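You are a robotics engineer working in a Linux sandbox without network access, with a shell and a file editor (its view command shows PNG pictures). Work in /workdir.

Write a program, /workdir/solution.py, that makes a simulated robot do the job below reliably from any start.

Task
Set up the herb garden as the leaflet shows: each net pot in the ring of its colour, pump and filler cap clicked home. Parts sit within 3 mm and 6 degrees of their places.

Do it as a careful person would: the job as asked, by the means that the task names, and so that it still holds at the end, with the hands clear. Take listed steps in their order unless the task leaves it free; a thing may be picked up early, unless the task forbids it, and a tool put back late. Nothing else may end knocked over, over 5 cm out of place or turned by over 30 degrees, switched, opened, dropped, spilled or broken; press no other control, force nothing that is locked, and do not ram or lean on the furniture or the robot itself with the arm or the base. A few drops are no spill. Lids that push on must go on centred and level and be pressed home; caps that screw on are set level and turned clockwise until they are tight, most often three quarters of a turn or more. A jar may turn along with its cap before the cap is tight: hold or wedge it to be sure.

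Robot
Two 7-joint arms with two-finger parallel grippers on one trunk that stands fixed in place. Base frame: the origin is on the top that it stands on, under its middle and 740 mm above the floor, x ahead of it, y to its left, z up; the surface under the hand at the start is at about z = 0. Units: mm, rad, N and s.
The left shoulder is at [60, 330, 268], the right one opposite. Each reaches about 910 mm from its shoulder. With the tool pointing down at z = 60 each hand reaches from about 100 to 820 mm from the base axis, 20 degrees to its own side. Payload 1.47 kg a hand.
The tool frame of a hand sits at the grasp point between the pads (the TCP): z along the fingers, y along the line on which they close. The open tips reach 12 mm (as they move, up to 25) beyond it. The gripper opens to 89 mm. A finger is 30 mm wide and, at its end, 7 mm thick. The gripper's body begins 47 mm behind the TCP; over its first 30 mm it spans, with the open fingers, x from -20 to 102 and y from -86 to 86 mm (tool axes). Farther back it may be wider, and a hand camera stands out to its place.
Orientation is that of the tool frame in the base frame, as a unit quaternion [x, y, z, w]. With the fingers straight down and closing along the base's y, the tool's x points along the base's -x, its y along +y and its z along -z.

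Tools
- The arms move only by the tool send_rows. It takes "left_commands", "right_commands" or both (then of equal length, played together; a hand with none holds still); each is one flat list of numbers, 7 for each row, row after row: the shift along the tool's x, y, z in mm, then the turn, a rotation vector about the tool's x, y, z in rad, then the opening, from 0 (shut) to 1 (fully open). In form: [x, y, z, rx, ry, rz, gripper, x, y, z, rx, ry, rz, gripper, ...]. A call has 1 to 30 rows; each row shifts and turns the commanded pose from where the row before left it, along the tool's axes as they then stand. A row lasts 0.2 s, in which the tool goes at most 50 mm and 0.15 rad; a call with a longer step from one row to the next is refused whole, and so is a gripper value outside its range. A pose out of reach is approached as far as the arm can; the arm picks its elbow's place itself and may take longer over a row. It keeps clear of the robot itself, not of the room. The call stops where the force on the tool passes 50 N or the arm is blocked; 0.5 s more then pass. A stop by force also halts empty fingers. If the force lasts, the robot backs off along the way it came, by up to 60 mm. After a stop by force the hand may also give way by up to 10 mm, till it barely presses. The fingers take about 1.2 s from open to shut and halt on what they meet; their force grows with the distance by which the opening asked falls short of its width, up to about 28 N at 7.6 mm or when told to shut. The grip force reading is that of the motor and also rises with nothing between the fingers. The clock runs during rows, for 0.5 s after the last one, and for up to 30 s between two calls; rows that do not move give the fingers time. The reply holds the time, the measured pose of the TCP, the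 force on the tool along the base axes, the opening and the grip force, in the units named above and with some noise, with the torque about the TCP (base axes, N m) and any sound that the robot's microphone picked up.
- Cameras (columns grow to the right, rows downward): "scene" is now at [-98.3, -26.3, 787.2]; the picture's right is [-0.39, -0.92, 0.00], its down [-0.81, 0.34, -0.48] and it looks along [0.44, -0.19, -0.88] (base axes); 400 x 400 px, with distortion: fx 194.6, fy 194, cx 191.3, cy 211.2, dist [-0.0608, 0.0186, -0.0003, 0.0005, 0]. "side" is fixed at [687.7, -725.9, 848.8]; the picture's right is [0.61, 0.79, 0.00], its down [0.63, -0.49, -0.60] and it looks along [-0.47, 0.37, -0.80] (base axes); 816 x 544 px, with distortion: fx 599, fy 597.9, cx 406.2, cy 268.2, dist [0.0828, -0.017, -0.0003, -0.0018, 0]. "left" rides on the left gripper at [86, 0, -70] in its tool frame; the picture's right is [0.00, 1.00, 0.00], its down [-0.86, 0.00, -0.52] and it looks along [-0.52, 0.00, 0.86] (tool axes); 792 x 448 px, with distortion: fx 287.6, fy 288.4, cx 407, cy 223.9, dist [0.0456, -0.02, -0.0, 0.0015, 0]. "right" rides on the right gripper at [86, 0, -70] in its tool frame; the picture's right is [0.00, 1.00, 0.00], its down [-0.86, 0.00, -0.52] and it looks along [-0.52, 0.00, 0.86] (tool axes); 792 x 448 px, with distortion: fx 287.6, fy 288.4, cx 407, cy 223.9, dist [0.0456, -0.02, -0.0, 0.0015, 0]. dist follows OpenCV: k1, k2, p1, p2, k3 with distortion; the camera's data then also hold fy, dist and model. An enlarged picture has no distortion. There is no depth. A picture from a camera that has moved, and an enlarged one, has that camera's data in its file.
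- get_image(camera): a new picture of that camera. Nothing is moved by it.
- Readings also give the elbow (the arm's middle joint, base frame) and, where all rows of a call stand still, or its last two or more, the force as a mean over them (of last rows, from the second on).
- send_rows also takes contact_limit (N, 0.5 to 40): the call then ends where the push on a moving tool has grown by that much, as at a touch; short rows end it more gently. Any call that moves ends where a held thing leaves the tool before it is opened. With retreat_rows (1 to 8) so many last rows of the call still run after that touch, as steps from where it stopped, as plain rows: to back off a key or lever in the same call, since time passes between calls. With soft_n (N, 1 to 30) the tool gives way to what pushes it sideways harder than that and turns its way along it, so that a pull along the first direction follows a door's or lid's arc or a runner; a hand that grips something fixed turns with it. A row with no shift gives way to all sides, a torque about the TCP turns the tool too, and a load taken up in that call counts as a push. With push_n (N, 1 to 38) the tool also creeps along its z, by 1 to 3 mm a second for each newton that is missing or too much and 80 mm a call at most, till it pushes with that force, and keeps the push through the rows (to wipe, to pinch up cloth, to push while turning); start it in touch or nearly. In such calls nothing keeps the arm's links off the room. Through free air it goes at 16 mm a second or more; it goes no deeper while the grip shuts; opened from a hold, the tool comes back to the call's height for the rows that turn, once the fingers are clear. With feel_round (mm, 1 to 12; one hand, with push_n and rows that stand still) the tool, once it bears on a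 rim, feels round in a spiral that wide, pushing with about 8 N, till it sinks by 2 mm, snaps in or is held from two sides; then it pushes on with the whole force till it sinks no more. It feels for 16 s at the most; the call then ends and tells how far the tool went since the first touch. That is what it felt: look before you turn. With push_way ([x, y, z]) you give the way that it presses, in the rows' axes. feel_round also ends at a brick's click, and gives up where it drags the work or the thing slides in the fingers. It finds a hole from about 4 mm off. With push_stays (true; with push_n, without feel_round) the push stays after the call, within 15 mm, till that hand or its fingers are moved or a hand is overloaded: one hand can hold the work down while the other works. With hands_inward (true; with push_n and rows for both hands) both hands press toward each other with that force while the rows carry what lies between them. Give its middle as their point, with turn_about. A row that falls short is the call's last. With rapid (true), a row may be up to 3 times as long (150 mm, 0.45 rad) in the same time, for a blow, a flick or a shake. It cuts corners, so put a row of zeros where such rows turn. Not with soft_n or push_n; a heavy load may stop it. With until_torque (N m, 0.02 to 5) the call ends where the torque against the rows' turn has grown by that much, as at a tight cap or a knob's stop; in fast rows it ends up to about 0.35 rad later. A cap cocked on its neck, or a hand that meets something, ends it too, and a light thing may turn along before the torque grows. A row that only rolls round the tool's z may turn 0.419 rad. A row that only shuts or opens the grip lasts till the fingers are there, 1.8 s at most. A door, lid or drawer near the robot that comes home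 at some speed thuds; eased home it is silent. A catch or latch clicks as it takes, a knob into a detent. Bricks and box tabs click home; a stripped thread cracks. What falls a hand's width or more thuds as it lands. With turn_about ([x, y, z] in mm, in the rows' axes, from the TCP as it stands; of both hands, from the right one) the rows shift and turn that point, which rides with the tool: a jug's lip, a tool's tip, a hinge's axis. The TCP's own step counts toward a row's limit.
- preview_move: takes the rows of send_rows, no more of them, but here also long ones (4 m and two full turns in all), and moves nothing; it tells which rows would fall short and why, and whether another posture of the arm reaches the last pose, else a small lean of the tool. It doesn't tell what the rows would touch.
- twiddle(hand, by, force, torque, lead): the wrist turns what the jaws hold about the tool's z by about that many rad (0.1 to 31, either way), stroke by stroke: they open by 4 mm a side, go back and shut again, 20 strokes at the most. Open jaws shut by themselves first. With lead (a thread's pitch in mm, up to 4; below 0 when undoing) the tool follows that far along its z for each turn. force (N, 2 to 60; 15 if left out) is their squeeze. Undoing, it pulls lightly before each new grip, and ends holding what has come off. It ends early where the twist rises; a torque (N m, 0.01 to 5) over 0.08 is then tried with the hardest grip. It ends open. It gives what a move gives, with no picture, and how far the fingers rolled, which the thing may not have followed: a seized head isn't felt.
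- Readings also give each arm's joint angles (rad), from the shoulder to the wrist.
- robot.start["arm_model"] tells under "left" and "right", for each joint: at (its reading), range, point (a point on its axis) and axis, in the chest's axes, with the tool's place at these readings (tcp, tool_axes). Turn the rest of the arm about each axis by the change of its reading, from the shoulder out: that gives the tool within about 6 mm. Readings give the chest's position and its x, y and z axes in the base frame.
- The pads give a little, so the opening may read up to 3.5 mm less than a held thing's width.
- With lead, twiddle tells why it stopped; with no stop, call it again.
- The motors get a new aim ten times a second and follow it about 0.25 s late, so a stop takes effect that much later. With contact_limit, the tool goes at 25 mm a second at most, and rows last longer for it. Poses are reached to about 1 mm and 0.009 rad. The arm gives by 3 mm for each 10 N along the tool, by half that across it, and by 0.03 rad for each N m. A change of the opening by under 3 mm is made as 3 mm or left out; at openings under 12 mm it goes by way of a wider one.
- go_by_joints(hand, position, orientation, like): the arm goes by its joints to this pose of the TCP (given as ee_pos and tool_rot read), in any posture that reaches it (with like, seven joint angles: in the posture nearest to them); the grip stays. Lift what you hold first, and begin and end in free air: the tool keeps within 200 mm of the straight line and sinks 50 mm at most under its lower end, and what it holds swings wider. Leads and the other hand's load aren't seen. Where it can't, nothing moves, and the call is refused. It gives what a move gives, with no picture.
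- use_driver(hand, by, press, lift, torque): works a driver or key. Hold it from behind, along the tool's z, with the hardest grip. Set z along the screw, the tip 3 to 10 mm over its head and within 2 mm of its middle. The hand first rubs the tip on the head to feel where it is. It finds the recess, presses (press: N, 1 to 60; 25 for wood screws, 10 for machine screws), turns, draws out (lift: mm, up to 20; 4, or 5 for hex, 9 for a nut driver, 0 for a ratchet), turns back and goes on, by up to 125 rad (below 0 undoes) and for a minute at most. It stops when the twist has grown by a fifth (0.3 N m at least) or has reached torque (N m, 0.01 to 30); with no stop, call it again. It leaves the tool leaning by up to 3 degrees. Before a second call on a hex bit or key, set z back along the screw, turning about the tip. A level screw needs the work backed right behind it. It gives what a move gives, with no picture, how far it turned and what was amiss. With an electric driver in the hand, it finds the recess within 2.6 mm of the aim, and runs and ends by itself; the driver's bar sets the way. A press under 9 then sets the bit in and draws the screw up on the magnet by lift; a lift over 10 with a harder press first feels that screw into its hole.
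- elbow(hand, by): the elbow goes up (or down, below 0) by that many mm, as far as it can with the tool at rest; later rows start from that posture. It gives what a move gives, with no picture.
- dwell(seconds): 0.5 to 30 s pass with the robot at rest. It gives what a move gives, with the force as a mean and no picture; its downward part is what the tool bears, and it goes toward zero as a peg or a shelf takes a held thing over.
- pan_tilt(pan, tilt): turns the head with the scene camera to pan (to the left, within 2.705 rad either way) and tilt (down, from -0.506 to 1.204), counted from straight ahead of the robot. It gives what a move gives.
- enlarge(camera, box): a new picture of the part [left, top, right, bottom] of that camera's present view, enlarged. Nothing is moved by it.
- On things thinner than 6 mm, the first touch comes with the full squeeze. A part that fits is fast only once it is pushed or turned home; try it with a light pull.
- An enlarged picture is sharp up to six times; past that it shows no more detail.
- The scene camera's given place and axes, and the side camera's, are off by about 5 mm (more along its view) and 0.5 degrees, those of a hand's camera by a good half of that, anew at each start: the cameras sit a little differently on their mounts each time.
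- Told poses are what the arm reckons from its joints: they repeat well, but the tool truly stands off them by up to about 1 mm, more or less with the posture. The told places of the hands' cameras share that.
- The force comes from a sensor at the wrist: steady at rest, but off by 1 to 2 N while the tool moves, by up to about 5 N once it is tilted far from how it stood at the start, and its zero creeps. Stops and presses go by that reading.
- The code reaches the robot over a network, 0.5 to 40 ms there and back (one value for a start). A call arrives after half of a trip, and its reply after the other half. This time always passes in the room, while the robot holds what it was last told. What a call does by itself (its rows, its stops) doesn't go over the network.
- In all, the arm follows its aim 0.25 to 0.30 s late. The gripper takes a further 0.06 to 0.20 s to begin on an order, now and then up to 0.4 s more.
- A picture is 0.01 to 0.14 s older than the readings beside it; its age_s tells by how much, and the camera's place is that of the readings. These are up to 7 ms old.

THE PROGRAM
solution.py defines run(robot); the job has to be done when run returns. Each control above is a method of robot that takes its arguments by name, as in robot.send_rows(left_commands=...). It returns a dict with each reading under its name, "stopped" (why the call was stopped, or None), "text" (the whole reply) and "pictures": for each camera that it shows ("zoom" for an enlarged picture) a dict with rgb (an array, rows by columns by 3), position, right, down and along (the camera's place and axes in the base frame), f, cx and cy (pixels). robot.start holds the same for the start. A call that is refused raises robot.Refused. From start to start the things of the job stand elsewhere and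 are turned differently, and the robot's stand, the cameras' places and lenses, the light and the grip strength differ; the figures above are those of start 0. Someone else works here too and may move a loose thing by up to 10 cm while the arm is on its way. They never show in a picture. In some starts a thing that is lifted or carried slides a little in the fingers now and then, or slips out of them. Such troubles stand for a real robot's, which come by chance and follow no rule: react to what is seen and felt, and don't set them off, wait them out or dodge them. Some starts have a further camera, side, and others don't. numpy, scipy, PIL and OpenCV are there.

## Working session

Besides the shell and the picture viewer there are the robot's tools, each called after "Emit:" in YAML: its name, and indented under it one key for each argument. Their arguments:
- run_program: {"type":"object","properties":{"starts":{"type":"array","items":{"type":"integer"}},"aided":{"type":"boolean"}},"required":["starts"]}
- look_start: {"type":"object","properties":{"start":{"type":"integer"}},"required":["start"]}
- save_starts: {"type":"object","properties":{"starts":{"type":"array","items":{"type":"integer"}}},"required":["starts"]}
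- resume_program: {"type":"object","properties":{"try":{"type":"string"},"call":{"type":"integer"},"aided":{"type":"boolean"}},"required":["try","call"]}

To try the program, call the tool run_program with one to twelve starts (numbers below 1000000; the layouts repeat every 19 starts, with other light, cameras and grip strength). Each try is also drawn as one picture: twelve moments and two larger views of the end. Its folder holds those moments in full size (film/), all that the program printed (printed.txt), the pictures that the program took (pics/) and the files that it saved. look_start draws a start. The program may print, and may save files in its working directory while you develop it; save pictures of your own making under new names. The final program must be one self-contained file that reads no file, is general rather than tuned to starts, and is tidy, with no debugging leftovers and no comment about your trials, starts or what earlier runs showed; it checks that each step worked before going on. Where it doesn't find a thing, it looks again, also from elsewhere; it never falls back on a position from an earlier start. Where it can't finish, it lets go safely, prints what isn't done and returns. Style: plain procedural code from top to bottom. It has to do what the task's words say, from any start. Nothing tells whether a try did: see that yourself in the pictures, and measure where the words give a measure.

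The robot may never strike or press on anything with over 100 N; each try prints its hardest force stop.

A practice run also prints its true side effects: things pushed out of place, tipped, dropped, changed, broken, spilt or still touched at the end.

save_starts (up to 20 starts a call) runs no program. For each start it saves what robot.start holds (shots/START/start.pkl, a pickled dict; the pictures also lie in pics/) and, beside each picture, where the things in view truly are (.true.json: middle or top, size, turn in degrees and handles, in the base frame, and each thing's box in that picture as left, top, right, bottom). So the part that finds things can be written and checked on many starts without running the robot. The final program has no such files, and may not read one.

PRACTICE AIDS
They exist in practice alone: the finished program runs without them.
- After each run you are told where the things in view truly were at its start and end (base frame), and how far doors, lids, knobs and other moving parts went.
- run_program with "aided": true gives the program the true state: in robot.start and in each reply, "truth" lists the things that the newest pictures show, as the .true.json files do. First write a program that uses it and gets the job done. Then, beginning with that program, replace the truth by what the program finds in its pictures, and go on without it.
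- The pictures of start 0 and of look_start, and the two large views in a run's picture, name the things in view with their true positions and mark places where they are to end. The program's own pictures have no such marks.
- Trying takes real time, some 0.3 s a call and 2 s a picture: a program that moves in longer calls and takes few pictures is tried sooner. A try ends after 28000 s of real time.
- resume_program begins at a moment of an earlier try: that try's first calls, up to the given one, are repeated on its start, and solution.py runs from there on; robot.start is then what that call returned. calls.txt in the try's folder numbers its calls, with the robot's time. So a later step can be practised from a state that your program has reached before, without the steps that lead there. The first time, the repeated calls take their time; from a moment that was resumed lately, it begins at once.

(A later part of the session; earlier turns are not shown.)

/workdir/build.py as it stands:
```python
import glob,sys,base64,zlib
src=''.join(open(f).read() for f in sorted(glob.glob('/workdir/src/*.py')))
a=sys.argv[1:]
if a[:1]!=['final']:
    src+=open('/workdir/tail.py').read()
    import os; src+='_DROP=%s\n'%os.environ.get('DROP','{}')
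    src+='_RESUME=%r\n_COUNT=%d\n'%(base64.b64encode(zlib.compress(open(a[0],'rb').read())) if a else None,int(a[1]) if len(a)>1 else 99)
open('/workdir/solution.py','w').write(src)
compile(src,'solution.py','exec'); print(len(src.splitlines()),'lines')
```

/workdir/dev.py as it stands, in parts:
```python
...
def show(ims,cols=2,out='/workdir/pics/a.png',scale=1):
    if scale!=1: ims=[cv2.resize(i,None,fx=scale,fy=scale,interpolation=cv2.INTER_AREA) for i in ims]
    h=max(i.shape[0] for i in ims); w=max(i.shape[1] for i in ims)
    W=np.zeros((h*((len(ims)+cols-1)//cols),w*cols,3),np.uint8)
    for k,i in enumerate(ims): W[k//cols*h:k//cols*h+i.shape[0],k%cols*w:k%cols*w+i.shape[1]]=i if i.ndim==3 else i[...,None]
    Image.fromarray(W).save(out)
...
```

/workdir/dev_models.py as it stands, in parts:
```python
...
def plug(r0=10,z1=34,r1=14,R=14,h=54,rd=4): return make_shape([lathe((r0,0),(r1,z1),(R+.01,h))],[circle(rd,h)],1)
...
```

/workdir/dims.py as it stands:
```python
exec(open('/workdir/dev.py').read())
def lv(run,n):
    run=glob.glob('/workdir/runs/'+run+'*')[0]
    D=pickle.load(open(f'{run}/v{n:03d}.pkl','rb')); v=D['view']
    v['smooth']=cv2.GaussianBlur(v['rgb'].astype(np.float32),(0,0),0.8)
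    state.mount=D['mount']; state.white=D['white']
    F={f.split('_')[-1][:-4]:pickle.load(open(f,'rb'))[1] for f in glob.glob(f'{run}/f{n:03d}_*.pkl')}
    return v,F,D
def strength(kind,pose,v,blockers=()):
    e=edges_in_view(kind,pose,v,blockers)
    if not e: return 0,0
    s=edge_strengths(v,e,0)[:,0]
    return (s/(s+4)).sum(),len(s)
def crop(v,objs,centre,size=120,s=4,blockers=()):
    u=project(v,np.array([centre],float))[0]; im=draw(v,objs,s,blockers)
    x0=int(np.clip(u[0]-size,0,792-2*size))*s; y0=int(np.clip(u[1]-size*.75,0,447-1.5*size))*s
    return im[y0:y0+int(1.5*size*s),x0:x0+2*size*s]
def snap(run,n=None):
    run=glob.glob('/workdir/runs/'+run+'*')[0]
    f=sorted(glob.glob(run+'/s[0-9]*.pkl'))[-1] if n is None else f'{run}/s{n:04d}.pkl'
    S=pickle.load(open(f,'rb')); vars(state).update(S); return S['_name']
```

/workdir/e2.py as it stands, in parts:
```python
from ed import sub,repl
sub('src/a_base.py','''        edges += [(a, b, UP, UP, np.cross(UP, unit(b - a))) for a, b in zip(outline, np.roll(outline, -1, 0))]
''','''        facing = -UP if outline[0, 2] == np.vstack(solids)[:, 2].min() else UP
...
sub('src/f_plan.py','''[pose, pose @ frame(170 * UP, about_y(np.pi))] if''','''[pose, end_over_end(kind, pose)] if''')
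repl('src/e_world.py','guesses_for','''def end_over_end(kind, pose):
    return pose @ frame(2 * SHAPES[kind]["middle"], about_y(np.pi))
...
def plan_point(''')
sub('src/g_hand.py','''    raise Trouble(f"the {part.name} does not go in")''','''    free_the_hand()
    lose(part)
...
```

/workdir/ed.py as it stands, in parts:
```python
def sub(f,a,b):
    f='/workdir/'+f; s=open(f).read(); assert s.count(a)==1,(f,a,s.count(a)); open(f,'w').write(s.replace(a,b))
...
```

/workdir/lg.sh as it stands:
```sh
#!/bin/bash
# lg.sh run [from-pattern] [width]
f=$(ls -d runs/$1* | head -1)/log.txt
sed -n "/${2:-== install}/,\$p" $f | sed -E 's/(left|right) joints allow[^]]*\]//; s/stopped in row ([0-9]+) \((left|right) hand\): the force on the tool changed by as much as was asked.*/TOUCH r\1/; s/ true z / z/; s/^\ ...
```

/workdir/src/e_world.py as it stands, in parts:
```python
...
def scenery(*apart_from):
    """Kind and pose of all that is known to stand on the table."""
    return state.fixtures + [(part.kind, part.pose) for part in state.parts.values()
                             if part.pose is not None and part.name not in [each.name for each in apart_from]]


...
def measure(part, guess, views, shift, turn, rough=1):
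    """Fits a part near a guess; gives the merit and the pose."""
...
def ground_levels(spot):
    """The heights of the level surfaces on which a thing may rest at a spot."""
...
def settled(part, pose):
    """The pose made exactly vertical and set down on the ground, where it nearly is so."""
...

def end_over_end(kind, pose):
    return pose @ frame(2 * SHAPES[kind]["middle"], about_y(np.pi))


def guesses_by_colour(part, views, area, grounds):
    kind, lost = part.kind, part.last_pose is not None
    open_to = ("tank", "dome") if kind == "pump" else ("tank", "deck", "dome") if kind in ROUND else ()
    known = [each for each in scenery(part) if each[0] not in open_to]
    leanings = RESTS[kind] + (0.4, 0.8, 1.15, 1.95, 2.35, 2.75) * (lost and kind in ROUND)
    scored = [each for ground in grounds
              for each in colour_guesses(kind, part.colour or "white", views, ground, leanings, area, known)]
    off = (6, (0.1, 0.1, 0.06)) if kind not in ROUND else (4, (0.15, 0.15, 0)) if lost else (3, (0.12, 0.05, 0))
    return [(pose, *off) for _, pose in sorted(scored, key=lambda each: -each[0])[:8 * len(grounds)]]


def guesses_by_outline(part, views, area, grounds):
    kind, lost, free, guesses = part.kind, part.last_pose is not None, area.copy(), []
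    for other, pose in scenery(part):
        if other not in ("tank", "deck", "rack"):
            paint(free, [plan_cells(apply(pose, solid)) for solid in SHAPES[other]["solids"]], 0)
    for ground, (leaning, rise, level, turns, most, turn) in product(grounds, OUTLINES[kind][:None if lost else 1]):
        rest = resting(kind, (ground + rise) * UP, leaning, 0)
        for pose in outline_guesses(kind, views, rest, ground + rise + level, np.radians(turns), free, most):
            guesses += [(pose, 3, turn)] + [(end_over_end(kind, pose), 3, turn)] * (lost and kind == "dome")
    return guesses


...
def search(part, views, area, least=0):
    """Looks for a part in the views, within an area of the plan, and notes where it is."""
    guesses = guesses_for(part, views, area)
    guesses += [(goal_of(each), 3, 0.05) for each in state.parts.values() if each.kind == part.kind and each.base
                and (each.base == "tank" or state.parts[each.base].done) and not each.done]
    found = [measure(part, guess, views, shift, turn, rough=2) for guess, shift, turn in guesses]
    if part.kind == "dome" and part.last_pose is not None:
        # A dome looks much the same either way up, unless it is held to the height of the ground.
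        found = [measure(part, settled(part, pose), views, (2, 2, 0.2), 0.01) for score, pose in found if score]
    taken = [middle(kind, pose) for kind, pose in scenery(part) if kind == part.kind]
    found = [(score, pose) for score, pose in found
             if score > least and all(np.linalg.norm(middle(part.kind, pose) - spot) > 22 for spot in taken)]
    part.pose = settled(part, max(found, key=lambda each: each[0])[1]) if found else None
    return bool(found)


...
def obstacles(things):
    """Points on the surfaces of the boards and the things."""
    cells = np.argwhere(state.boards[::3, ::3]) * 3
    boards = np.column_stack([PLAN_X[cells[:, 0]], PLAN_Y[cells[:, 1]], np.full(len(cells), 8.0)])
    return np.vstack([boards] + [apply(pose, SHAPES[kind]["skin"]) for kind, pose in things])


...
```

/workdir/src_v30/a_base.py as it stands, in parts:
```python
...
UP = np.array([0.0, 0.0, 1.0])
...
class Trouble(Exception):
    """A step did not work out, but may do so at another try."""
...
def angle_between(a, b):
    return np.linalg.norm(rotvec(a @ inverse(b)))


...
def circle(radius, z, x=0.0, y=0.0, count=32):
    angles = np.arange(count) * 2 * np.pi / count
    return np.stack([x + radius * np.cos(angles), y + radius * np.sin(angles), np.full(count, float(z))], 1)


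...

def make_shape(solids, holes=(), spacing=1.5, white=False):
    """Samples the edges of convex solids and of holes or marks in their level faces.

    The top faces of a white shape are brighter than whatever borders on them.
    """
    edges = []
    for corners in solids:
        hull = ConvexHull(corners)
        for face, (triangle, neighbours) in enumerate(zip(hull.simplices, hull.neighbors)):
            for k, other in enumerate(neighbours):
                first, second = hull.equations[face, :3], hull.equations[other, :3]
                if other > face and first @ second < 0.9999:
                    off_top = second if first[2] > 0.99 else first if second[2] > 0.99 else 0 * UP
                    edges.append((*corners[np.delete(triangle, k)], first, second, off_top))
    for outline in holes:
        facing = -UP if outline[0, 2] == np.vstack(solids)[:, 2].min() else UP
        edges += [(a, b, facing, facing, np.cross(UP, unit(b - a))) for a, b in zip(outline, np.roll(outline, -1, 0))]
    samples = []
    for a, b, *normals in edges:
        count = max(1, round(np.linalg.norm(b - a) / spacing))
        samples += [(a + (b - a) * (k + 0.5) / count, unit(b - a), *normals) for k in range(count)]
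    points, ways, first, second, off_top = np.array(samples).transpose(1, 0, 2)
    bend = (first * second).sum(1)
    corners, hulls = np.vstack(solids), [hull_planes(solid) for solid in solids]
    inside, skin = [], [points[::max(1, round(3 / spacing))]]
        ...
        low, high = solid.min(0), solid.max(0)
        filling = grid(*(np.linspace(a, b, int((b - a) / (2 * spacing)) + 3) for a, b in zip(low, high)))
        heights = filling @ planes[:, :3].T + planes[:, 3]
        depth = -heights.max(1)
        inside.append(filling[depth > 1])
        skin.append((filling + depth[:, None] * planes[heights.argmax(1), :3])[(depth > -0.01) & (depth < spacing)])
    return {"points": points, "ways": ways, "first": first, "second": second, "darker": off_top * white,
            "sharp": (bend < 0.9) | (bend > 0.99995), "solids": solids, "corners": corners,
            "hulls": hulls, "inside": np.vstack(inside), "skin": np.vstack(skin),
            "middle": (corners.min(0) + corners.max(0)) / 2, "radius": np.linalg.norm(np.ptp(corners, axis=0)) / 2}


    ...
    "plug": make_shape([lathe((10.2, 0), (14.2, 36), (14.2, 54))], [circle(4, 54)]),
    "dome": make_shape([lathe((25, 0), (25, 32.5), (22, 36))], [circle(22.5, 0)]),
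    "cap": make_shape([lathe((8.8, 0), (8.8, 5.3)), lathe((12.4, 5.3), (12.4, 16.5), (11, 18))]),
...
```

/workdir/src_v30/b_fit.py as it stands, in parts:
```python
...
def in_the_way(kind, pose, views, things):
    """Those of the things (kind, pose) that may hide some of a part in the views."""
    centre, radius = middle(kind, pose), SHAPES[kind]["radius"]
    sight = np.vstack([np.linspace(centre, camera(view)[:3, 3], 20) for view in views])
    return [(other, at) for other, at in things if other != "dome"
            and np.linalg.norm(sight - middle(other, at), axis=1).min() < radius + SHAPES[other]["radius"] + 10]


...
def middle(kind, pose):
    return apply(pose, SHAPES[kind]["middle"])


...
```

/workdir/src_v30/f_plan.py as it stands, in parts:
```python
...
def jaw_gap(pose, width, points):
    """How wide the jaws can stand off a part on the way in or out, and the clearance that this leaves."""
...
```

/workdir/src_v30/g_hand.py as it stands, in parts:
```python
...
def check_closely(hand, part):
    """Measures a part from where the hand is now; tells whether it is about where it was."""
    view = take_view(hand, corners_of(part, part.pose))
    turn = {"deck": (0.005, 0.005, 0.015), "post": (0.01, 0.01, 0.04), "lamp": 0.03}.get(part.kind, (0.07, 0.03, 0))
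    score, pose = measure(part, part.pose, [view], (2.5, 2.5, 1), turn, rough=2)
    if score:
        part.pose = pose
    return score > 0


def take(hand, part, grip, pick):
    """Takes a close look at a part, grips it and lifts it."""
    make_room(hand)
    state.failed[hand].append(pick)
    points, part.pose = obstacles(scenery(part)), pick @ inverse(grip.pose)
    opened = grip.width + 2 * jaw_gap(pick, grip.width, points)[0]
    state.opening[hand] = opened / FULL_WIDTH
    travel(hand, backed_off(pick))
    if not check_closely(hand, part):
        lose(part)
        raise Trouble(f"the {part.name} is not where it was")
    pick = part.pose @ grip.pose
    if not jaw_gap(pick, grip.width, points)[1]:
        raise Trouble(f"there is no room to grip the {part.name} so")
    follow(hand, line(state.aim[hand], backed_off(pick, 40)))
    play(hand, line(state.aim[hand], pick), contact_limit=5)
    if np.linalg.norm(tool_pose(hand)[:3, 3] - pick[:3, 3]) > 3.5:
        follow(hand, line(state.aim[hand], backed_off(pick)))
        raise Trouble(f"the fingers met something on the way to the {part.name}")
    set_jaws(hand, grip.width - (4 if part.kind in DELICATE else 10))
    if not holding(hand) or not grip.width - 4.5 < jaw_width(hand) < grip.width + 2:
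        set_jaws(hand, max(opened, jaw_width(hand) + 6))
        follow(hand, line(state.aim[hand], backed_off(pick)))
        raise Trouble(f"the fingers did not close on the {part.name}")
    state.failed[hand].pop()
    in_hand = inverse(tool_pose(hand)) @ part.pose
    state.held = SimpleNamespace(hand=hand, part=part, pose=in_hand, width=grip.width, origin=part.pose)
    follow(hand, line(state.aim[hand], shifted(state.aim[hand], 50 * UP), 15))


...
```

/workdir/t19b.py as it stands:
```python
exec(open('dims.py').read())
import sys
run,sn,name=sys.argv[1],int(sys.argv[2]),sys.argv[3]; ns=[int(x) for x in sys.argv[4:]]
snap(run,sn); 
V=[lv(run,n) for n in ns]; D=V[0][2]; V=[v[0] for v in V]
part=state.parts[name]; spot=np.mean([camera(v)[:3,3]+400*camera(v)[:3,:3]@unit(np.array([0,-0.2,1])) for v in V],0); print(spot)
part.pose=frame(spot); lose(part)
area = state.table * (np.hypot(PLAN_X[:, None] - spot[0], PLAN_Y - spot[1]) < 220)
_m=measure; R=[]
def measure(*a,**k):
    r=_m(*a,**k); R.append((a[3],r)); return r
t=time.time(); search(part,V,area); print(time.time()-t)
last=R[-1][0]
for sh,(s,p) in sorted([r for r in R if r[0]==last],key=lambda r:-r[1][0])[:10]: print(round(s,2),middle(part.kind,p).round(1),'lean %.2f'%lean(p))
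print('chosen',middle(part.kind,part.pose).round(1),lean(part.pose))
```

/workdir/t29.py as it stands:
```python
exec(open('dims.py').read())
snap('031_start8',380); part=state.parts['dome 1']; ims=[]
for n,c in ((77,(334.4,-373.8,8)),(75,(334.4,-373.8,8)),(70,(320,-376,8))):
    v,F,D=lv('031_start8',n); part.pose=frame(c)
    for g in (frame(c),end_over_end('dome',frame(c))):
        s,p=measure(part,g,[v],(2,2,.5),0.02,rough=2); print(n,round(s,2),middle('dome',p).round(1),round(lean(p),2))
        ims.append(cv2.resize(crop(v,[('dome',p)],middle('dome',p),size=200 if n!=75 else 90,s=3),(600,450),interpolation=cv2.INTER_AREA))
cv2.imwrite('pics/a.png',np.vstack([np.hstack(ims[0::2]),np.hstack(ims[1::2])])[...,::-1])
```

```bash
cd /workdir; python - <<'E'
from ed import sub,repl
f='src/a_base.py'
sub(f,'def make_shape(solids, holes=(), spacing=1.5, white=False):','def make_shape(solids, holes=(), spacing=1.5, white=False, clear=False):')
sub(f,'''    The top faces of a white shape are brighter than whatever borders on them.
''','''    The top faces of a white shape are brighter than whatever borders on them. A clear shape hides nothing, and its
    holes are seen from below.
''')
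sub(f,'facing = -UP if outline[0, 2] == np.vstack(solids)[:, 2].min() else UP\n        ','')
sub(f,'''    for outline in holes:
''','''    facing = -UP if clear else UP
    for outline in holes:
''')
sub(f,'''            "hulls": hulls, "inside"''','''            "hulls": [] if clear else hulls, "inside"''')
sub(f,'[circle(22.5, 0)]),','[circle(22.5, 0), circle(25, 32.5)], clear=True),')
sub('src/e_world.py','''    return [(other, at) for other, at in things if other != "dome"
''','''XXX''') if False else None
sub('src/b_fit.py','''    return [(other, at) for other, at in things if other != "dome"
            and np.linalg''','''    return [(other, at) for other, at in things
            if np.linalg''')
E
python build.py; python t19b.py 031_start8 380 "dome 1" 71 72 73;  python t19b.py 031_start8 380 "dome 1" 74 75 76;  python t29.py
```

```text
1849 lines
[ 353.06747422 -297.02997633   34.8047242 ]
10.059772491455078
1.74 [ 334.5 -374.    26.1] lean 3.14
1.65 [ 334.1 -373.8   26. ] lean 0.00
1.52 [ 368.5 -177.3   26.6] lean 1.49
1.5 [ 370.  -186.5   33.7] lean 1.54
1.49 [ 369.  -179.    27.4] lean 0.07
1.47 [ 336.7 -373.4   38.2] lean 0.07
1.45 [ 368.9 -178.3   26. ] lean 3.13
1.43 [ 338.8 -372.8   41.3] lean 2.97
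chosen [ 334.5 -374.    26. ] 3.141592638688632
[ 299.99834245 -371.43863405 -101.57408741]
8.516355991363525
1.69 [ 334.8 -374.    26.2] lean 3.14
1.51 [ 334.7 -373.9   26.1] lean 0.00
1.5 [ 334.7 -373.9   26.1] lean 0.00
chosen [ 334.8 -374.    26. ] 3.141592653589793
77 1.63 [ 334.5 -373.9   25.2] 0.01
77 1.84 [ 334.3 -373.7   26.3] 3.14
75 1.56 [ 334.1 -373.8   26.5] 0.01
75 1.73 [ 334.5 -373.9   25.7] 3.14
70 1.88 [ 320.4 -376.1   26.1] 0.01
70 1.43 [ 320.9 -377.1   26.2] 3.14
```

```bash
cd /workdir; DROP="{'dome 1':[.3],'dome 2':[.5],'dome 3':[.7],'dome 4':[.15]}" python build.py runs/030_start8/s0380.pkl 5
```

```text
1849 lines
```

Emit:
resume_program:
  try: "030_start8"
  call: 380
  aided: true

```text
start 8: the program ran to its end; ended at 1085 s after 298 calls; force stops 0; side effects: none; picture: runs/032_start8/film.png
truly, at the start (base frame, mm): red level float middle [494.0, -480.0, 43.0], turned -74.0 degrees; planting deck middle [240.0, 155.0, 32.0], turned -99.0 degrees; green net pot middle [240.0, -546.0, 30.0], turned -21.0 degrees; seed plug middle [404.0, -409.0, 35.0], turned -176.0 degrees; clear dome middle [320.0, -376.0, 26.0], turned -90.0 degrees; purple net pot middle [240.0, -376.0, 30.0], turned -90.0 degrees; seed plug middle [395.0, -452.0, 35.0], turned -90.0 degrees; clear dome middle [320.0, -452.0, 26.0], turned -90.0 degrees; yellow net pot middle [80.0, -601.0, 22.0], turned -151.0 degrees; seed plug middle [395.0, -528.0, 35.0], turned -90.0 degrees; clear dome middle [320.0, -528.0, 26.0], turned -90.0 degrees; orange net pot middle [152.0, -458.0, 22.0], turned 63.0 degrees; seed plug middle [496.0, -613.0, 35.0], turned 166.0 degrees; clear dome middle [322.0, -614.0, 26.0], turned 96.0 degrees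; lamp post middle [417.0, 26.0, 93.0], turned -99.0 degrees; grow lamp middle [502.0, 200.0, 14.0], turned -125.0 degrees
truly, at the end (base frame, mm): red level float middle [276.0, -80.0, 43.0], turned -59.0 degrees; planting deck middle [308.0, -179.0, 68.0], turned -90.0 degrees; green net pot middle [325.0, -96.0, 49.0], turned 2.0 degrees; seed plug middle [326.0, -96.0, 57.0], turned -45.0 degrees; clear dome middle [325.0, -96.0, 79.0], turned -106.0 degrees; purple net pot middle [325.0, -151.0, 49.0], turned 13.0 degrees; seed plug middle [325.0, -152.0, 57.0], turned -43.0 degrees; clear dome middle [320.0, -452.0, 26.0], turned -90.0 degrees; yellow net pot middle [325.0, -207.0, 49.0], turned -16.0 degrees; seed plug middle [324.0, -264.0, 57.0], turned -58.0 degrees; clear dome middle [311.0, -337.0, 25.0], turned 150.0 degrees; orange net pot middle [325.0, -264.0, 49.0], turned -172.0 degrees; seed plug middle [326.0, -208.0, 57.0], turned -145.0 degrees; clear dome middle [322.0, -614.0, 26.0], turned 96.0 degrees; lamp post middle [417.0, 26.0, 93.0], turned -99.0 degrees; grow lamp middle [502.0, 200.0, 14.0], turned -125.0 degrees
the dome 1 was dropped
the dome 2 was dropped
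no hand can get at the dome 2
no hand can get at the dome 2
no hand can get at the dome 2
no hand can get at the dome 2
no hand can get at the dome 2
no hand can get at the dome 2
no hand can get at the dome 2
no hand can get at the dome 2
no hand can get at the dome 2
no hand can get at the dome 2
no hand can get at the dome 2
 g
    try: r=f(*a,**k)
           ~^^^^^^^^
  File "solution.py", line 1677, in install
    raise Hopeless(f"the {part.name} could not be fitted")
<run_path>.Hopeless: the dome 2 could not be fitted
```

```bash
cd /workdir; ./lg.sh 032_start8 | cut -c1-200 | head -90
```

```text
380 == install dome 1
382 plan dome 1 [319.9, -376.6, 8.0] yaw 0.0 lean 0.0 -> right w 50 pitch 0.00 polar [264.01, -0.18, 44.02, -0.82, 0.0, -0.0] rest None 1.1s
385 v70 dome 1 e0.86 m1.86 [320.2, -376.2, 8.3] yaw 123.1 lean 0.3 | err [0.3, -0.3, 0.3] z[8.0, 44.0] tilt 0
388 jaws 46.0 -> 49.7 17.8
393 INJECT dome 1 [352.4, -293.2, 143.8]
393 !! travel the dome 1 was dropped
393 PRINT the dome 1 was dropped
403 search dome 1 [354.7, -352.4, 44.0] yaw 180.0 lean 180.0 9.8s
412 search dome 1 [354.7, -352.6, 44.0] yaw 180.0 lean 180.0 9.2s
414 plan dome 1 [354.7, -352.6, 44.0] yaw 180.0 lean 180.0 -> right w 50 pitch 2.40 polar [306.75, -0.11, 46.24, -0.71, 0.48, 0.56] rest [447.2, -262.2, 25.0] yaw 9.1 lean 90.0 2.2s
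417 v77 dome 1 e0.77 m1.77 [354.0, -351.6, 43.9] yaw -46.7 lean 179.7 | err [-1.1, 0.5, -0.1] z[8.0, 44.0] tilt 180
420 jaws 46.0 -> 48.9 18.8
424 v78 in hand e0.76 d [ 0.2  0.7 -0.8] [ 2.  5. -1.] | err [-0.2, 0.1, -1.6] z[24.0, 90.0] tilt 89
426 lower off [ 0.03  0.2  -1.48] F [-0.1, 0.7, 0.2] 
430 plan dome 1 [447.2, -262.0, 24.9] yaw 9.1 lean 89.9 -> right w 50 pitch 0.95 polar [393.39, 0.11, 42.91, -1.53, 0.62, 0.03] rest [450.0, -250.0, 0.0] yaw -90.0 lean 0.0 0.4s
433 v79 dome 1 e0.83 m1.83 [448.6, -261.5, 24.6] yaw 98.6 lean 89.9 | err [0.3, 0.7, -0.4] z[-8.0, 58.0] tilt 90
436 jaws 46.0 -> 49.7 18.3
441 v80 in hand e0.91 d [ 0.7 -0.1 -0.9] [ 5. -1.  2.] | err [0.0, -0.6, 0.3] z[31.0, 67.0] tilt 0
443 lower off [ 0.2  -0.67  0.17] F [-0.9, -0.9, 2.0] 
447 plan dome 1 [450.2, -250.7, 0.0] yaw -89.9 lean 0.0 -> right w 50 pitch 0.00 polar [398.14, 0.2, 36.02, -0.96, -0.0, 0.0] rest None 2.3s
450 v81 dome 1 e0.85 m1.85 [449.7, -250.1, 0.0] yaw 136.3 lean 0.3 | err [-0.2, -0.2, 0.0] z[0.0, 36.0] tilt 0
453 jaws 46.0 -> 48.9 18.6
458 v82 in hand e0.76 d [ 0.1  0.2 -0.7] [ 3. -7. -0.] | err [0.2, 0.2, 1.2] z[107.0, 143.0] tilt 0
458 v82 tank e0.82 m1.82 [307.3, -180.0, 0.2] yaw -0.1 lean 0.0 
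458 v82 deck e0.80 m1.80 [307.9, -179.4, 56.6] yaw -0.1 lean 0.0 | err [-0.1, -0.4, -0.1] z[56.0, 79.0] tilt 0
462 lower off [-0.22 -0.07  0.32] F [-0.2, -0.3, 0.8] 
465 v83 tank e0.83 m1.83 [307.2, -179.7, -0.1] yaw -0.1 lean 0.0 
465 v83 deck e0.80 m1.80 [308.0, -179.1, 56.1] yaw -0.1 lean 0.0 | err [-0.0, -0.1, -0.6] z[56.0, 79.0] tilt 0
465 v83 dome 1 e0.70 m1.70 [325.5, -95.8, 60.9] yaw -0.0 lean 0.5 | err [0.4, 0.3, -0.1] z[61.0, 97.0] tilt 0
465 v83 dome 1 e0.70 m1.70 [325.6, -95.8, 60.8] yaw -124.1 lean 0.5 | err [0.4, 0.3, -0.2] z[61.0, 97.0] tilt 0
465 seated dome 1 True [-0.3 -0.2 -0.2] lean 0.5
465 == install dome 2
467 plan dome 2 [319.9, -528.7, 8.0] yaw 0.0 lean 0.0 -> right w 50 pitch 0.00 polar [327.14, -0.65, 44.02, -0.16, 0.0, 0.0] rest None 0.8s
471 v84 dome 2 e0.87 m1.87 [320.1, -528.6, 7.8] yaw 133.5 lean 0.3 | err [0.2, -0.6, -0.2] z[8.0, 44.0] tilt 0
474 jaws 46.0 -> 49.1 17.9
478 rows {} pos [383.5, -310.5, 168.7] F [-0.1, 0.1, 0.3] w 63.7 |  heard: thud
479 INJECT dome 2 [383.5, -310.5, 168.6]
479 !! travel the dome 2 was dropped
479 PRINT the dome 2 was dropped
489 search dome 2 [255.1, -285.9, 37.1] yaw 180.0 lean 180.0 10.8s
498 search dome 2 [265.3, -235.7, 28.9] yaw -90.2 lean 91.4 10.5s
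498 plan dome 2 [265.3, -235.7, 28.9] yaw -90.2 lean 91.4 -> NONE 1.7s
498 plan dome 2 [265.3, -235.7, 28.9] yaw -90.2 lean 91.4 -> NONE 1.6s
498 PRINT no hand can get at the dome 2
507 v93 dome 2 e0.30 m0.00 [483.8, -285.5, 89.0] yaw -0.1 lean 4.4 | err [171.6, 50.8, 82.0] z[3.0, 47.0] tilt 173
507 v93 dome 2 e0.28 m0.00 [480.5, -284.4, 123.4] yaw -179.9 lean 167.4 | err [169.8, 48.7, 80.8] z[3.0, 47.0] tilt 173
507 search dome 2 [267.1, -172.7, 32.6] yaw -90.9 lean 100.4 10.8s
516 search dome 2 [269.7, -206.6, 41.2] yaw -180.0 lean 174.6 9.2s
516 plan dome 2 [269.7, -206.6, 41.2] yaw -180.0 lean 174.6 -> NONE 2.4s
516 plan dome 2 [269.7, -206.6, 41.2] yaw -180.0 lean 174.6 -> NONE 2.3s
516 PRINT no hand can get at the dome 2
525 search dome 2 [270.4, -73.3, 41.5] yaw -179.9 lean 173.9 9.9s
534 search dome 2 [272.1, -73.2, 5.3] yaw -0.1 lean 10.3 10.3s
534 plan dome 2 [272.1, -73.2, 5.3] yaw -0.1 lean 10.3 -> NONE 4.1s
534 plan dome 2 [272.1, -73.2, 5.3] yaw -0.1 lean 10.3 -> NONE 4.0s
534 PRINT no hand can get at the dome 2
543 search dome 2 [271.4, -85.9, 44.8] yaw -179.8 lean 173.0 9.6s
552 search dome 2 [271.2, -88.4, 41.5] yaw 180.0 lean 180.0 9.4s
552 plan dome 2 [271.2, -88.4, 41.5] yaw 180.0 lean 180.0 -> NONE 2.5s
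552 plan dome 2 [271.2, -88.4, 41.5] yaw 180.0 lean 180.0 -> NONE 2.2s
552 PRINT no hand can get at the dome 2
561 v111 dome 2 e0.30 m0.00 [468.1, -14.2, 63.3] yaw -0.0 lean 5.1 | err [143.2, 83.4, 2.2] z[61.0, 97.0] tilt 0
561 v111 dome 2 e0.27 m0.00 [469.1, -11.4, 97.4] yaw -179.9 lean 175.8 | err [143.2, 85.5, 0.4] z[61.0, 97.0] tilt 0
561 v111 dome 2 e0.28 m0.00 [471.8, -12.1, 89.4] yaw -0.1 lean 4.2 | err [147.2, 85.1, 28.4] z[61.0, 97.0] tilt 0
561 v111 dome 2 e0.33 m0.00 [471.3, -9.9, 124.2] yaw 180.0 lean 176.7 | err [145.6, 85.3, 27.2] z[61.0, 97.0] tilt 0
561 search dome 2 [271.3, -76.6, 42.2] yaw 179.8 lean 172.8 9.5s
563 joints right [333.1, 0.9, 199.8, -1.0] [-0.045, -0.648, 0.815, 2.519, 0.497, 1.157, 0.559]
570 search dome 2 [271.5, -94.4, 39.7] yaw 180.0 lean 171.5 9.6s
570 plan dome 2 [271.5, -94.4, 39.7] yaw 180.0 lean 171.5 -> NONE 2.4s
570 plan dome 2 [271.5, -94.4, 39.7] yaw 180.0 lean 171.5 -> NONE 2.2s
570 PRINT no hand can get at the dome 2
579 search dome 2 [270.5, -67.4, 41.6] yaw -179.7 lean 167.5 9.7s
581 joints right [335.1, 0.9, 199.5, -1.0] [-0.103, -0.677, 0.867, 2.508, 0.545, 1.178, 0.525]
588 search dome 2 [271.7, -75.6, 41.3] yaw 180.0 lean 172.4 9.9s
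588 plan dome 2 [271.7, -75.6, 41.3] yaw 180.0 lean 172.4 -> NONE 2.2s
588 plan dome 2 [271.7, -75.6, 41.3] yaw 180.0 lean 172.4 -> NONE 2.2s
588 PRINT no hand can get at the dome 2
597 search dome 2 [271.9, -85.0, 44.1] yaw 180.0 lean 180.0 9.2s
599 joints right [324.8, 0.9, 201.5, -1.0] [-0.14, -0.745, 0.859, 2.527, 0.576, 1.222, 0.49]
606 search dome 2 [271.3, -123.5, 42.6] yaw 180.0 lean 176.5 10.0s
606 plan dome 2 [271.3, -123.5, 42.6] yaw 180.0 lean 176.5 -> NONE 2.5s
606 plan dome 2 [271.3, -123.5, 42.6] yaw 180.0 lean 176.5 -> NONE 2.4s
606 PRINT no hand can get at the dome 2
615 search dome 2 [271.6, -75.1, 3.3] yaw -0.0 lean 3.6 10.3s
617 joints right [333.0, 0.9, 196.7, -1.0] [-0.197, -0.752, 0.929, 2.506, 0.621, 1.225, 0.454]
624 search dome 2 [271.8, -96.0, 34.7] yaw -94.8 lean 94.6 9.6s
624 plan dome 2 [271.8, -96.0, 34.7] yaw -94.8 lean 94.6 -> NONE 2.4s
624 plan dome 2 [271.8, -96.0, 34.7] yaw -94.8 lean 94.6 -> NONE 2.3s
624 PRINT no hand can get at the dome 2
633 search dome 2 [271.7, -76.8, 6.2] yaw 0.0 lean 0.0 8.8s
```

View /workdir/runs/032_start8/film.png

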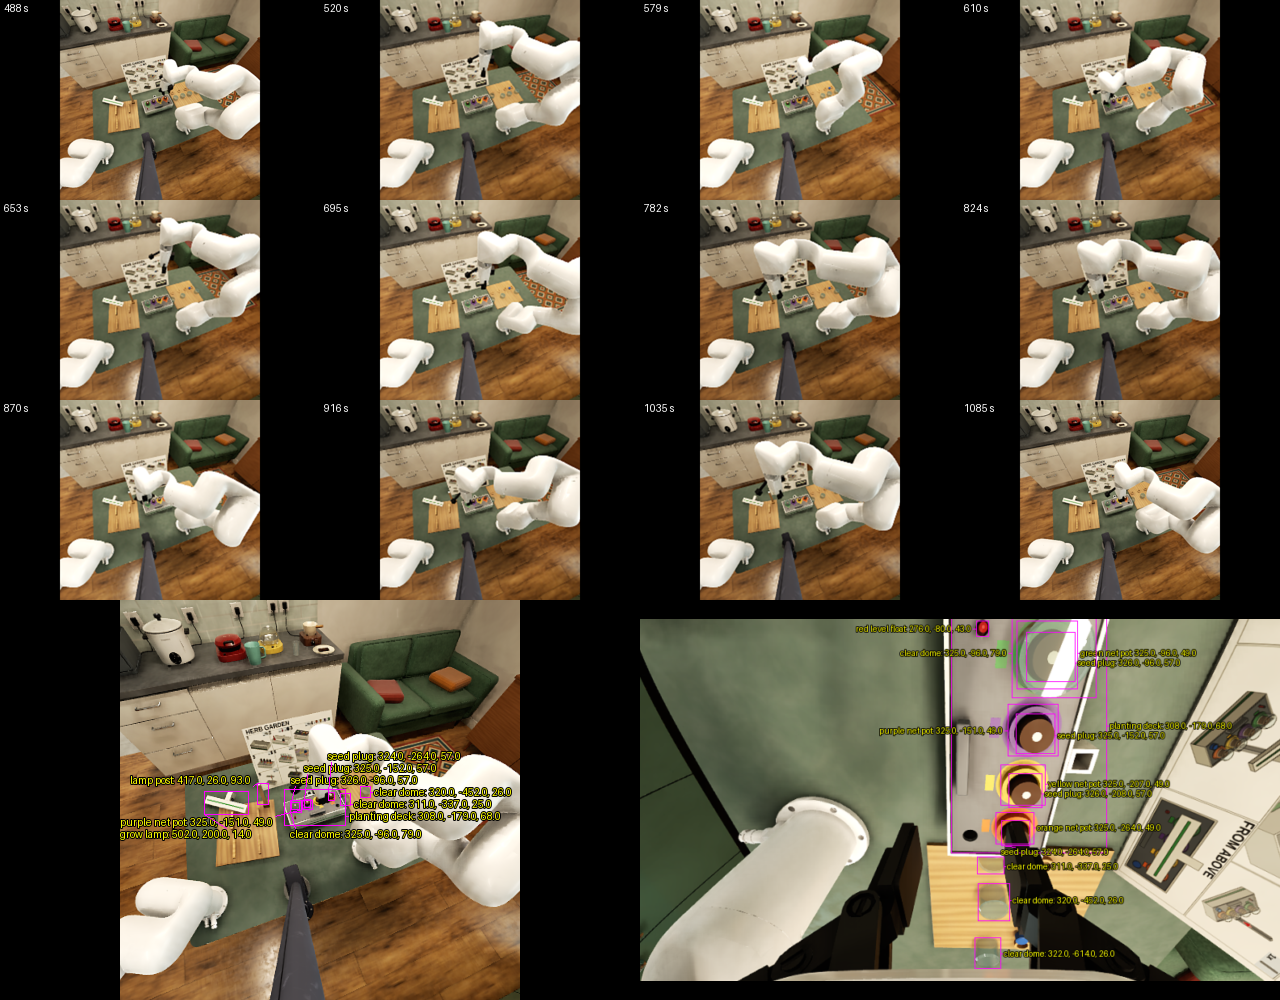

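```bash
cd /workdir; python - <<'E'
from ed import sub,repl
f='src/e_world.py'
sub(f,'''    if part.kind == "dome" and part.last_pose is not None:
        # A dome looks much the same either way up, unless it is held to the height of the ground.
        found = [measure(part, settled(part, pose), views, (2, 2, 0.2), 0.01) for score, pose in found if score]
''','''    if part.kind == "dome" and part.last_pose is not None:
        # A dome looks much the same either way up, unless it is held to the height of the ground.
        found = [measure(part, settled(part, pose), views, (2, 2, 0.2), 0.01)
                 for score, pose in found if score and has_room(part, middle(part.kind, pose))]
''')
sub(f,'''def end_over_end(''','''def has_room(part, spot):
    """Whether a dome could have its middle at a spot: above the ground and round nothing but a pot or a plug."""
    points = obstacles([(kind, pose) for kind, pose in scenery(part) if kind not in ("pot", "plug")])
    return spot[2] > min(ground_levels(spot)) + 8 and np.linalg.norm(points - spot, axis=1).min() > 12


def end_over_end(''')
E
python build.py; ls runs/032_start8/s*; python t19b.py 032_start8 465 "dome 2" 85 86 87; python t19b.py 032_start8 465 "dome 2" 88 89 90
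```

```text
1856 lines
runs/032_start8/s0380.pkl
runs/032_start8/s0465.pkl
runs/032_start8/solution.py
[ 383.37144754 -314.63723317   35.36271926]
11.8569495677948
1.7 [ 312.4 -337.    28.1] lean 3.02
1.63 [ 311.5 -336.5   29.1] lean 0.13
1.46 [ 264.2 -325.2   28.8] lean 2.00
1.45 [ 316.1 -332.9   35. ] lean 3.13
1.44 [ 314.8 -334.3   35.9] lean 0.08
chosen [ 312.4 -337.    28.4] 3.0241466877000884
[ 223.66886346 -295.89200333 -107.96544789]
11.055087327957153
1.59 [ 311.6 -334.6   26.1] lean 0.01
1.55 [ 312.  -336.    27.7] lean 3.02
chosen [ 311.6 -334.6   26. ] 0.0
```

```bash
cd /workdir; python - <<'E'
from ed import sub,repl
f='src/g_hand.py'
sub(f,'''    score, pose = measure(part, part.pose, [view], (2.5, 2.5, 1), turn, rough=2)
    if score:
        part.pose = pose
''','''    score, pose = max((measure(part, guess, [view], (2.5, 2.5, 1), turn, rough=2)
                       for guess in either_way_up(part, part.pose)), key=lambda each: each[0])
    if score:
        part.pose = pose
''')
sub(f,'''    pick = part.pose @ grip.pose
    if not jaw_gap(pick, grip.width, points)[1]:
        raise Trouble(f"there is no room to grip the {part.name} so")
''','''    planned, pick = pick, part.pose @ grip.pose
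    if angle_between(pick, planned) > 0.5 or not jaw_gap(pick, grip.width, points)[1]:
        raise Trouble(f"the {part.name} cannot be gripped as planned")
''')
f='src/e_world.py'
sub(f,'''def guesses_by_colour(''','''def either_way_up(part, pose):
    """The pose and, for a dome that may have fallen, the opposite one, in which it looks much the same."""
    return [pose] + [end_over_end(part.kind, pose)] * (part.kind == "dome" and part.last_pose is not None)


def guesses_by_colour(''')
sub(f,'''            guesses += [(pose, 3, turn)] + [(end_over_end(kind, pose), 3, turn)] * (lost and kind == "dome")
''','''            guesses += [(each, 3, turn) for each in either_way_up(part, pose)]
''')
sub(f,'''        # A dome looks much the same either way up, unless it is held to the height of the ground.
''','''        # Which way up a dome stands shows only when it is held to the height of the ground.
''')
E
DROP="{'dome 2':[.5],'dome 3':[.7],'dome 4':[.15]}" python build.py runs/032_start8/s0465.pkl 4
```

```text
1862 lines
```

Emit:
resume_program:
  try: "032_start8"
  call: 465
  aided: true

```text
start 8: the program ran to its end; ended at 727 s after 104 calls; force stops 0; side effects: none; picture: runs/033_start8/film.png
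truly, at the start (base frame, mm): red level float middle [494.0, -480.0, 43.0], turned -74.0 degrees; planting deck middle [240.0, 155.0, 32.0], turned -99.0 degrees; green net pot middle [240.0, -546.0, 30.0], turned -21.0 degrees; seed plug middle [404.0, -409.0, 35.0], turned -176.0 degrees; clear dome middle [320.0, -376.0, 26.0], turned -90.0 degrees; purple net pot middle [240.0, -376.0, 30.0], turned -90.0 degrees; seed plug middle [395.0, -452.0, 35.0], turned -90.0 degrees; clear dome middle [320.0, -452.0, 26.0], turned -90.0 degrees; yellow net pot middle [80.0, -601.0, 22.0], turned -151.0 degrees; seed plug middle [395.0, -528.0, 35.0], turned -90.0 degrees; clear dome middle [320.0, -528.0, 26.0], turned -90.0 degrees; orange net pot middle [152.0, -458.0, 22.0], turned 63.0 degrees; seed plug middle [496.0, -613.0, 35.0], turned 166.0 degrees; clear dome middle [322.0, -614.0, 26.0], turned 96.0 degrees; lamp post middle [417.0, 26.0, 93.0], turned -99.0 degrees; grow lamp middle [502.0, 200.0, 14.0], turned -125.0 degrees
truly, at the end (base frame, mm): red level float middle [276.0, -80.0, 43.0], turned -59.0 degrees; planting deck middle [308.0, -179.0, 68.0], turned -90.0 degrees; green net pot middle [325.0, -96.0, 49.0], turned 2.0 degrees; seed plug middle [326.0, -96.0, 57.0], turned -45.0 degrees; clear dome middle [325.0, -96.0, 79.0], turned -106.0 degrees; purple net pot middle [325.0, -151.0, 49.0], turned 13.0 degrees; seed plug middle [325.0, -152.0, 57.0], turned -43.0 degrees; clear dome middle [320.0, -452.0, 26.0], turned -90.0 degrees; yellow net pot middle [325.0, -207.0, 49.0], turned -16.0 degrees; seed plug middle [324.0, -264.0, 57.0], turned -58.0 degrees; clear dome middle [331.0, -338.0, 31.0], turned 129.0 degrees; orange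 net pot middle [325.0, -264.0, 49.0], turned -172.0 degrees; seed plug middle [326.0, -208.0, 57.0], turned -145.0 degrees; clear dome middle [322.0, -614.0, 26.0], turned 96.0 degrees; lamp post middle [417.0, 26.0, 93.0], turned -99.0 degrees; grow lamp middle [502.0, 200.0, 14.0], turned -125.0 degrees
the dome 2 was dropped
all
    find_again(part)
    ~~~~~~~~~~^^^^^^
  File "solution.py", line 1154, in find_again
    raise Hopeless(f"the {part.name} is not to be seen")
<run_path>.Hopeless: the dome 2 is not to be seen
```

```bash
cd /workdir; ./lg.sh 033_start8 | cut -c1-200 | head -40; python t19b.py 033_start8 465 "dome 2" 85 86 87; python t19b.py 033_start8 465 "dome 2" 88 89 90; cat > t30.py <<'E'
exec(open('dims.py').read())
import sys
run=sys.argv[1]; c=np.array([float(x) for x in sys.argv[2].split(',')]); sz=int(sys.argv[3])
snap(run)
ims=[]
for n in sys.argv[4:]:
    v=lv(run,int(n))[0]; ims.append(cv2.resize(crop(v,[],c,size=sz,s=3),(400,300),interpolation=cv2.INTER_AREA))
show(ims,3)
E
python t30.py 033_start8 331,-338,31 100 85 86 87 88 89 90
```

```text
465 == install dome 2
467 plan dome 2 [319.9, -528.7, 8.0] yaw 0.0 lean 0.0 -> right w 50 pitch 0.00 polar [327.14, -0.65, 44.02, -0.16, 0.0, 0.0] rest None 0.8s
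471 v84 dome 2 e0.88 m1.88 [319.9, -528.6, 8.4] yaw 133.5 lean 0.3 | err [0.0, -0.6, 0.4] z[8.0, 44.0] tilt 0
474 jaws 46.0 -> 49.1 17.8
478 rows {} pos [382.6, -310.3, 169.2] F [0.3, -0.1, 0.2] w 63.7 |  heard: thud
479 INJECT dome 2 [382.6, -310.3, 169.1]
479 !! travel the dome 2 was dropped
479 PRINT the dome 2 was dropped
489 search dome 2 None 9.4s
522 joints right [442.0, 0.7, 380.0, -0.7] [-0.291, -0.492, 0.806, 1.988, 0.222, 1.241, 0.454]
529 v99 dome 2 e0.37 m0.00 [451.7, -772.7, 63.1] yaw 1.3 lean 17.7 | err [126.4, -154.4, 54.2] z[8.0, 44.0] tilt 0
529 v99 dome 2 e0.33 m0.00 [448.5, -761.9, 99.9] yaw -179.3 lean 161.7 | err [127.8, -153.4, 56.8] z[8.0, 44.0] tilt 0
529 v99 dome 2 e0.38 m0.00 [589.5, -765.9, 66.0] yaw -0.4 lean 9.3 | err [269.6, -149.9, 57.8] z[8.0, 44.0] tilt 0
529 v99 dome 2 e0.36 m0.00 [595.1, -763.2, 99.4] yaw -179.8 lean 162.5 | err [273.5, -154.6, 56.2] z[8.0, 44.0] tilt 0
529 v99 dome 2 e0.38 m0.00 [516.1, -770.8, 63.8] yaw -0.9 lean 14.8 | err [196.9, -153.2, 55.2] z[8.0, 44.0] tilt 0
529 v99 dome 2 e0.36 m0.00 [524.7, -769.7, 107.8] yaw 179.8 lean 174.0 | err [201.6, -157.2, 63.9] z[8.0, 44.0] tilt 0
529 v99 dome 2 e0.36 m0.00 [521.0, -767.4, 85.1] yaw -0.3 lean 8.2 | err [201.2, -152.0, 76.9] z[8.0, 44.0] tilt 0
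529 v99 dome 2 e0.36 m0.00 [525.1, -764.2, 123.5] yaw -180.0 lean 170.1 | err [200.0, -150.1, 79.8] z[8.0, 44.0] tilt 0
529 v99 dome 2 e0.40 m0.00 [595.4, -766.2, 89.4] yaw 0.1 lean 5.2 | err [272.9, -150.6, 81.3] z[8.0, 44.0] tilt 0
529 v99 dome 2 e0.38 m0.00 [594.5, -763.7, 125.2] yaw 180.0 lean 179.7 | err [272.5, -149.8, 81.2] z[8.0, 44.0] tilt 0
529 v99 dome 2 e0.30 m0.00 [445.2, -766.5, 90.6] yaw -0.1 lean 13.0 | err [119.2, -152.9, 82.1] z[8.0, 44.0] tilt 0
529 v99 dome 2 e0.36 m0.00 [442.1, -761.2, 121.6] yaw -179.4 lean 168.6 | err [122.3, -150.0, 77.9] z[8.0, 44.0] tilt 0
529 search dome 2 None 17.2s
533 joints left [480.8, 0.8, 330.0, -0.8] [0.668, -0.424, -1.26, 1.857, -0.339, 1.306, -0.515]
548 joints left [322.0, 1.1, 300.0, -1.1] [0.302, -0.934, -0.855, 2.208, -0.709, 1.78, -0.363]
569 search dome 2 None 25.1s
569 Traceback (most recent call last):
  File "solution.py", line 1844, in run
    install(part)
    ~~~~~~~^^^^^^
  File "solution.py", line 1788, in g
    try: r=f(*a,**k)
           ~^^^^^^^^
  File "solution.py", line 1674, in install
    find_again(part)
    ~~~~~~~~~~^^^^^^
  File "solution.py", line 1154, in find_again
    raise Hopeless(f"the {part.name} is not to be seen")
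<run_path>.Hopeless: the dome 2 is not to be seen

[ 382.39361301 -313.78775388   35.58214263]
8.80731987953186
1.84 [ 255.4 -286.    19.1] lean 3.13
1.78 [ 256.1 -285.8   21.1] lean 0.05
0 [ 310. -136.   24.] lean 0.00
0 [ 310. -136.   24.] lean 3.14
0 [ 328.3 -338.3   22.3] lean 0.21
0 [ 328.  -336.9   21.9] lean 2.97
0 [ 308. -192.   24.] lean 0.00
0 [ 308. -192.   24.] lean 3.14
0 [ 306. -252.   24.] lean 0.00
0 [ 306. -252.   24.] lean 3.14
[227.78084823 318.38139251  74.6291886 ]
7.5336854457855225
0 [ 327.1 -206.4   79.2] lean 0.01Traceback (most recent call last):
  File "/workdir/t19b.py", line 15, in <module>
    print('chosen',middle(part.kind,part.pose).round(1),lean(part.pose))
                   ~~~~~~^^^^^^^^^^^^^^^^^^^^^
  File "/workdir/src/b_fit.py", line 107, in middle
    return apply(pose, SHAPES[kind]["middle"])
  File "/workdir/src/a_base.py", line 65, in apply
    return np.asarray(points, float) @ pose[:3, :3].T + pose[:3, 3]
                                       ~~~~^^^^^^^^
TypeError: 'NoneType' object is not subscriptable
Traceback (most recent call last):
  File "/workdir/t19b.py", line 15, in <module>
    print('chosen',middle(part.kind,part.pose).round(1),lean(part.pose))
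                   ~~~~~~^^^^^^^^^^^^^^^^^^^^^
  File "/workdir/src/b_fit.py", line 107, in middle
    return apply(pose, SHAPES[kind]["middle"])
  File "/workdir/src/a_base.py", line 65, in apply
    return np.asarray(points, float) @ pose[:3, :3].T + pose[:3, 3]
                                       ~~~~^^^^^^^^
TypeError: 'NoneType' object is not subscriptable
```

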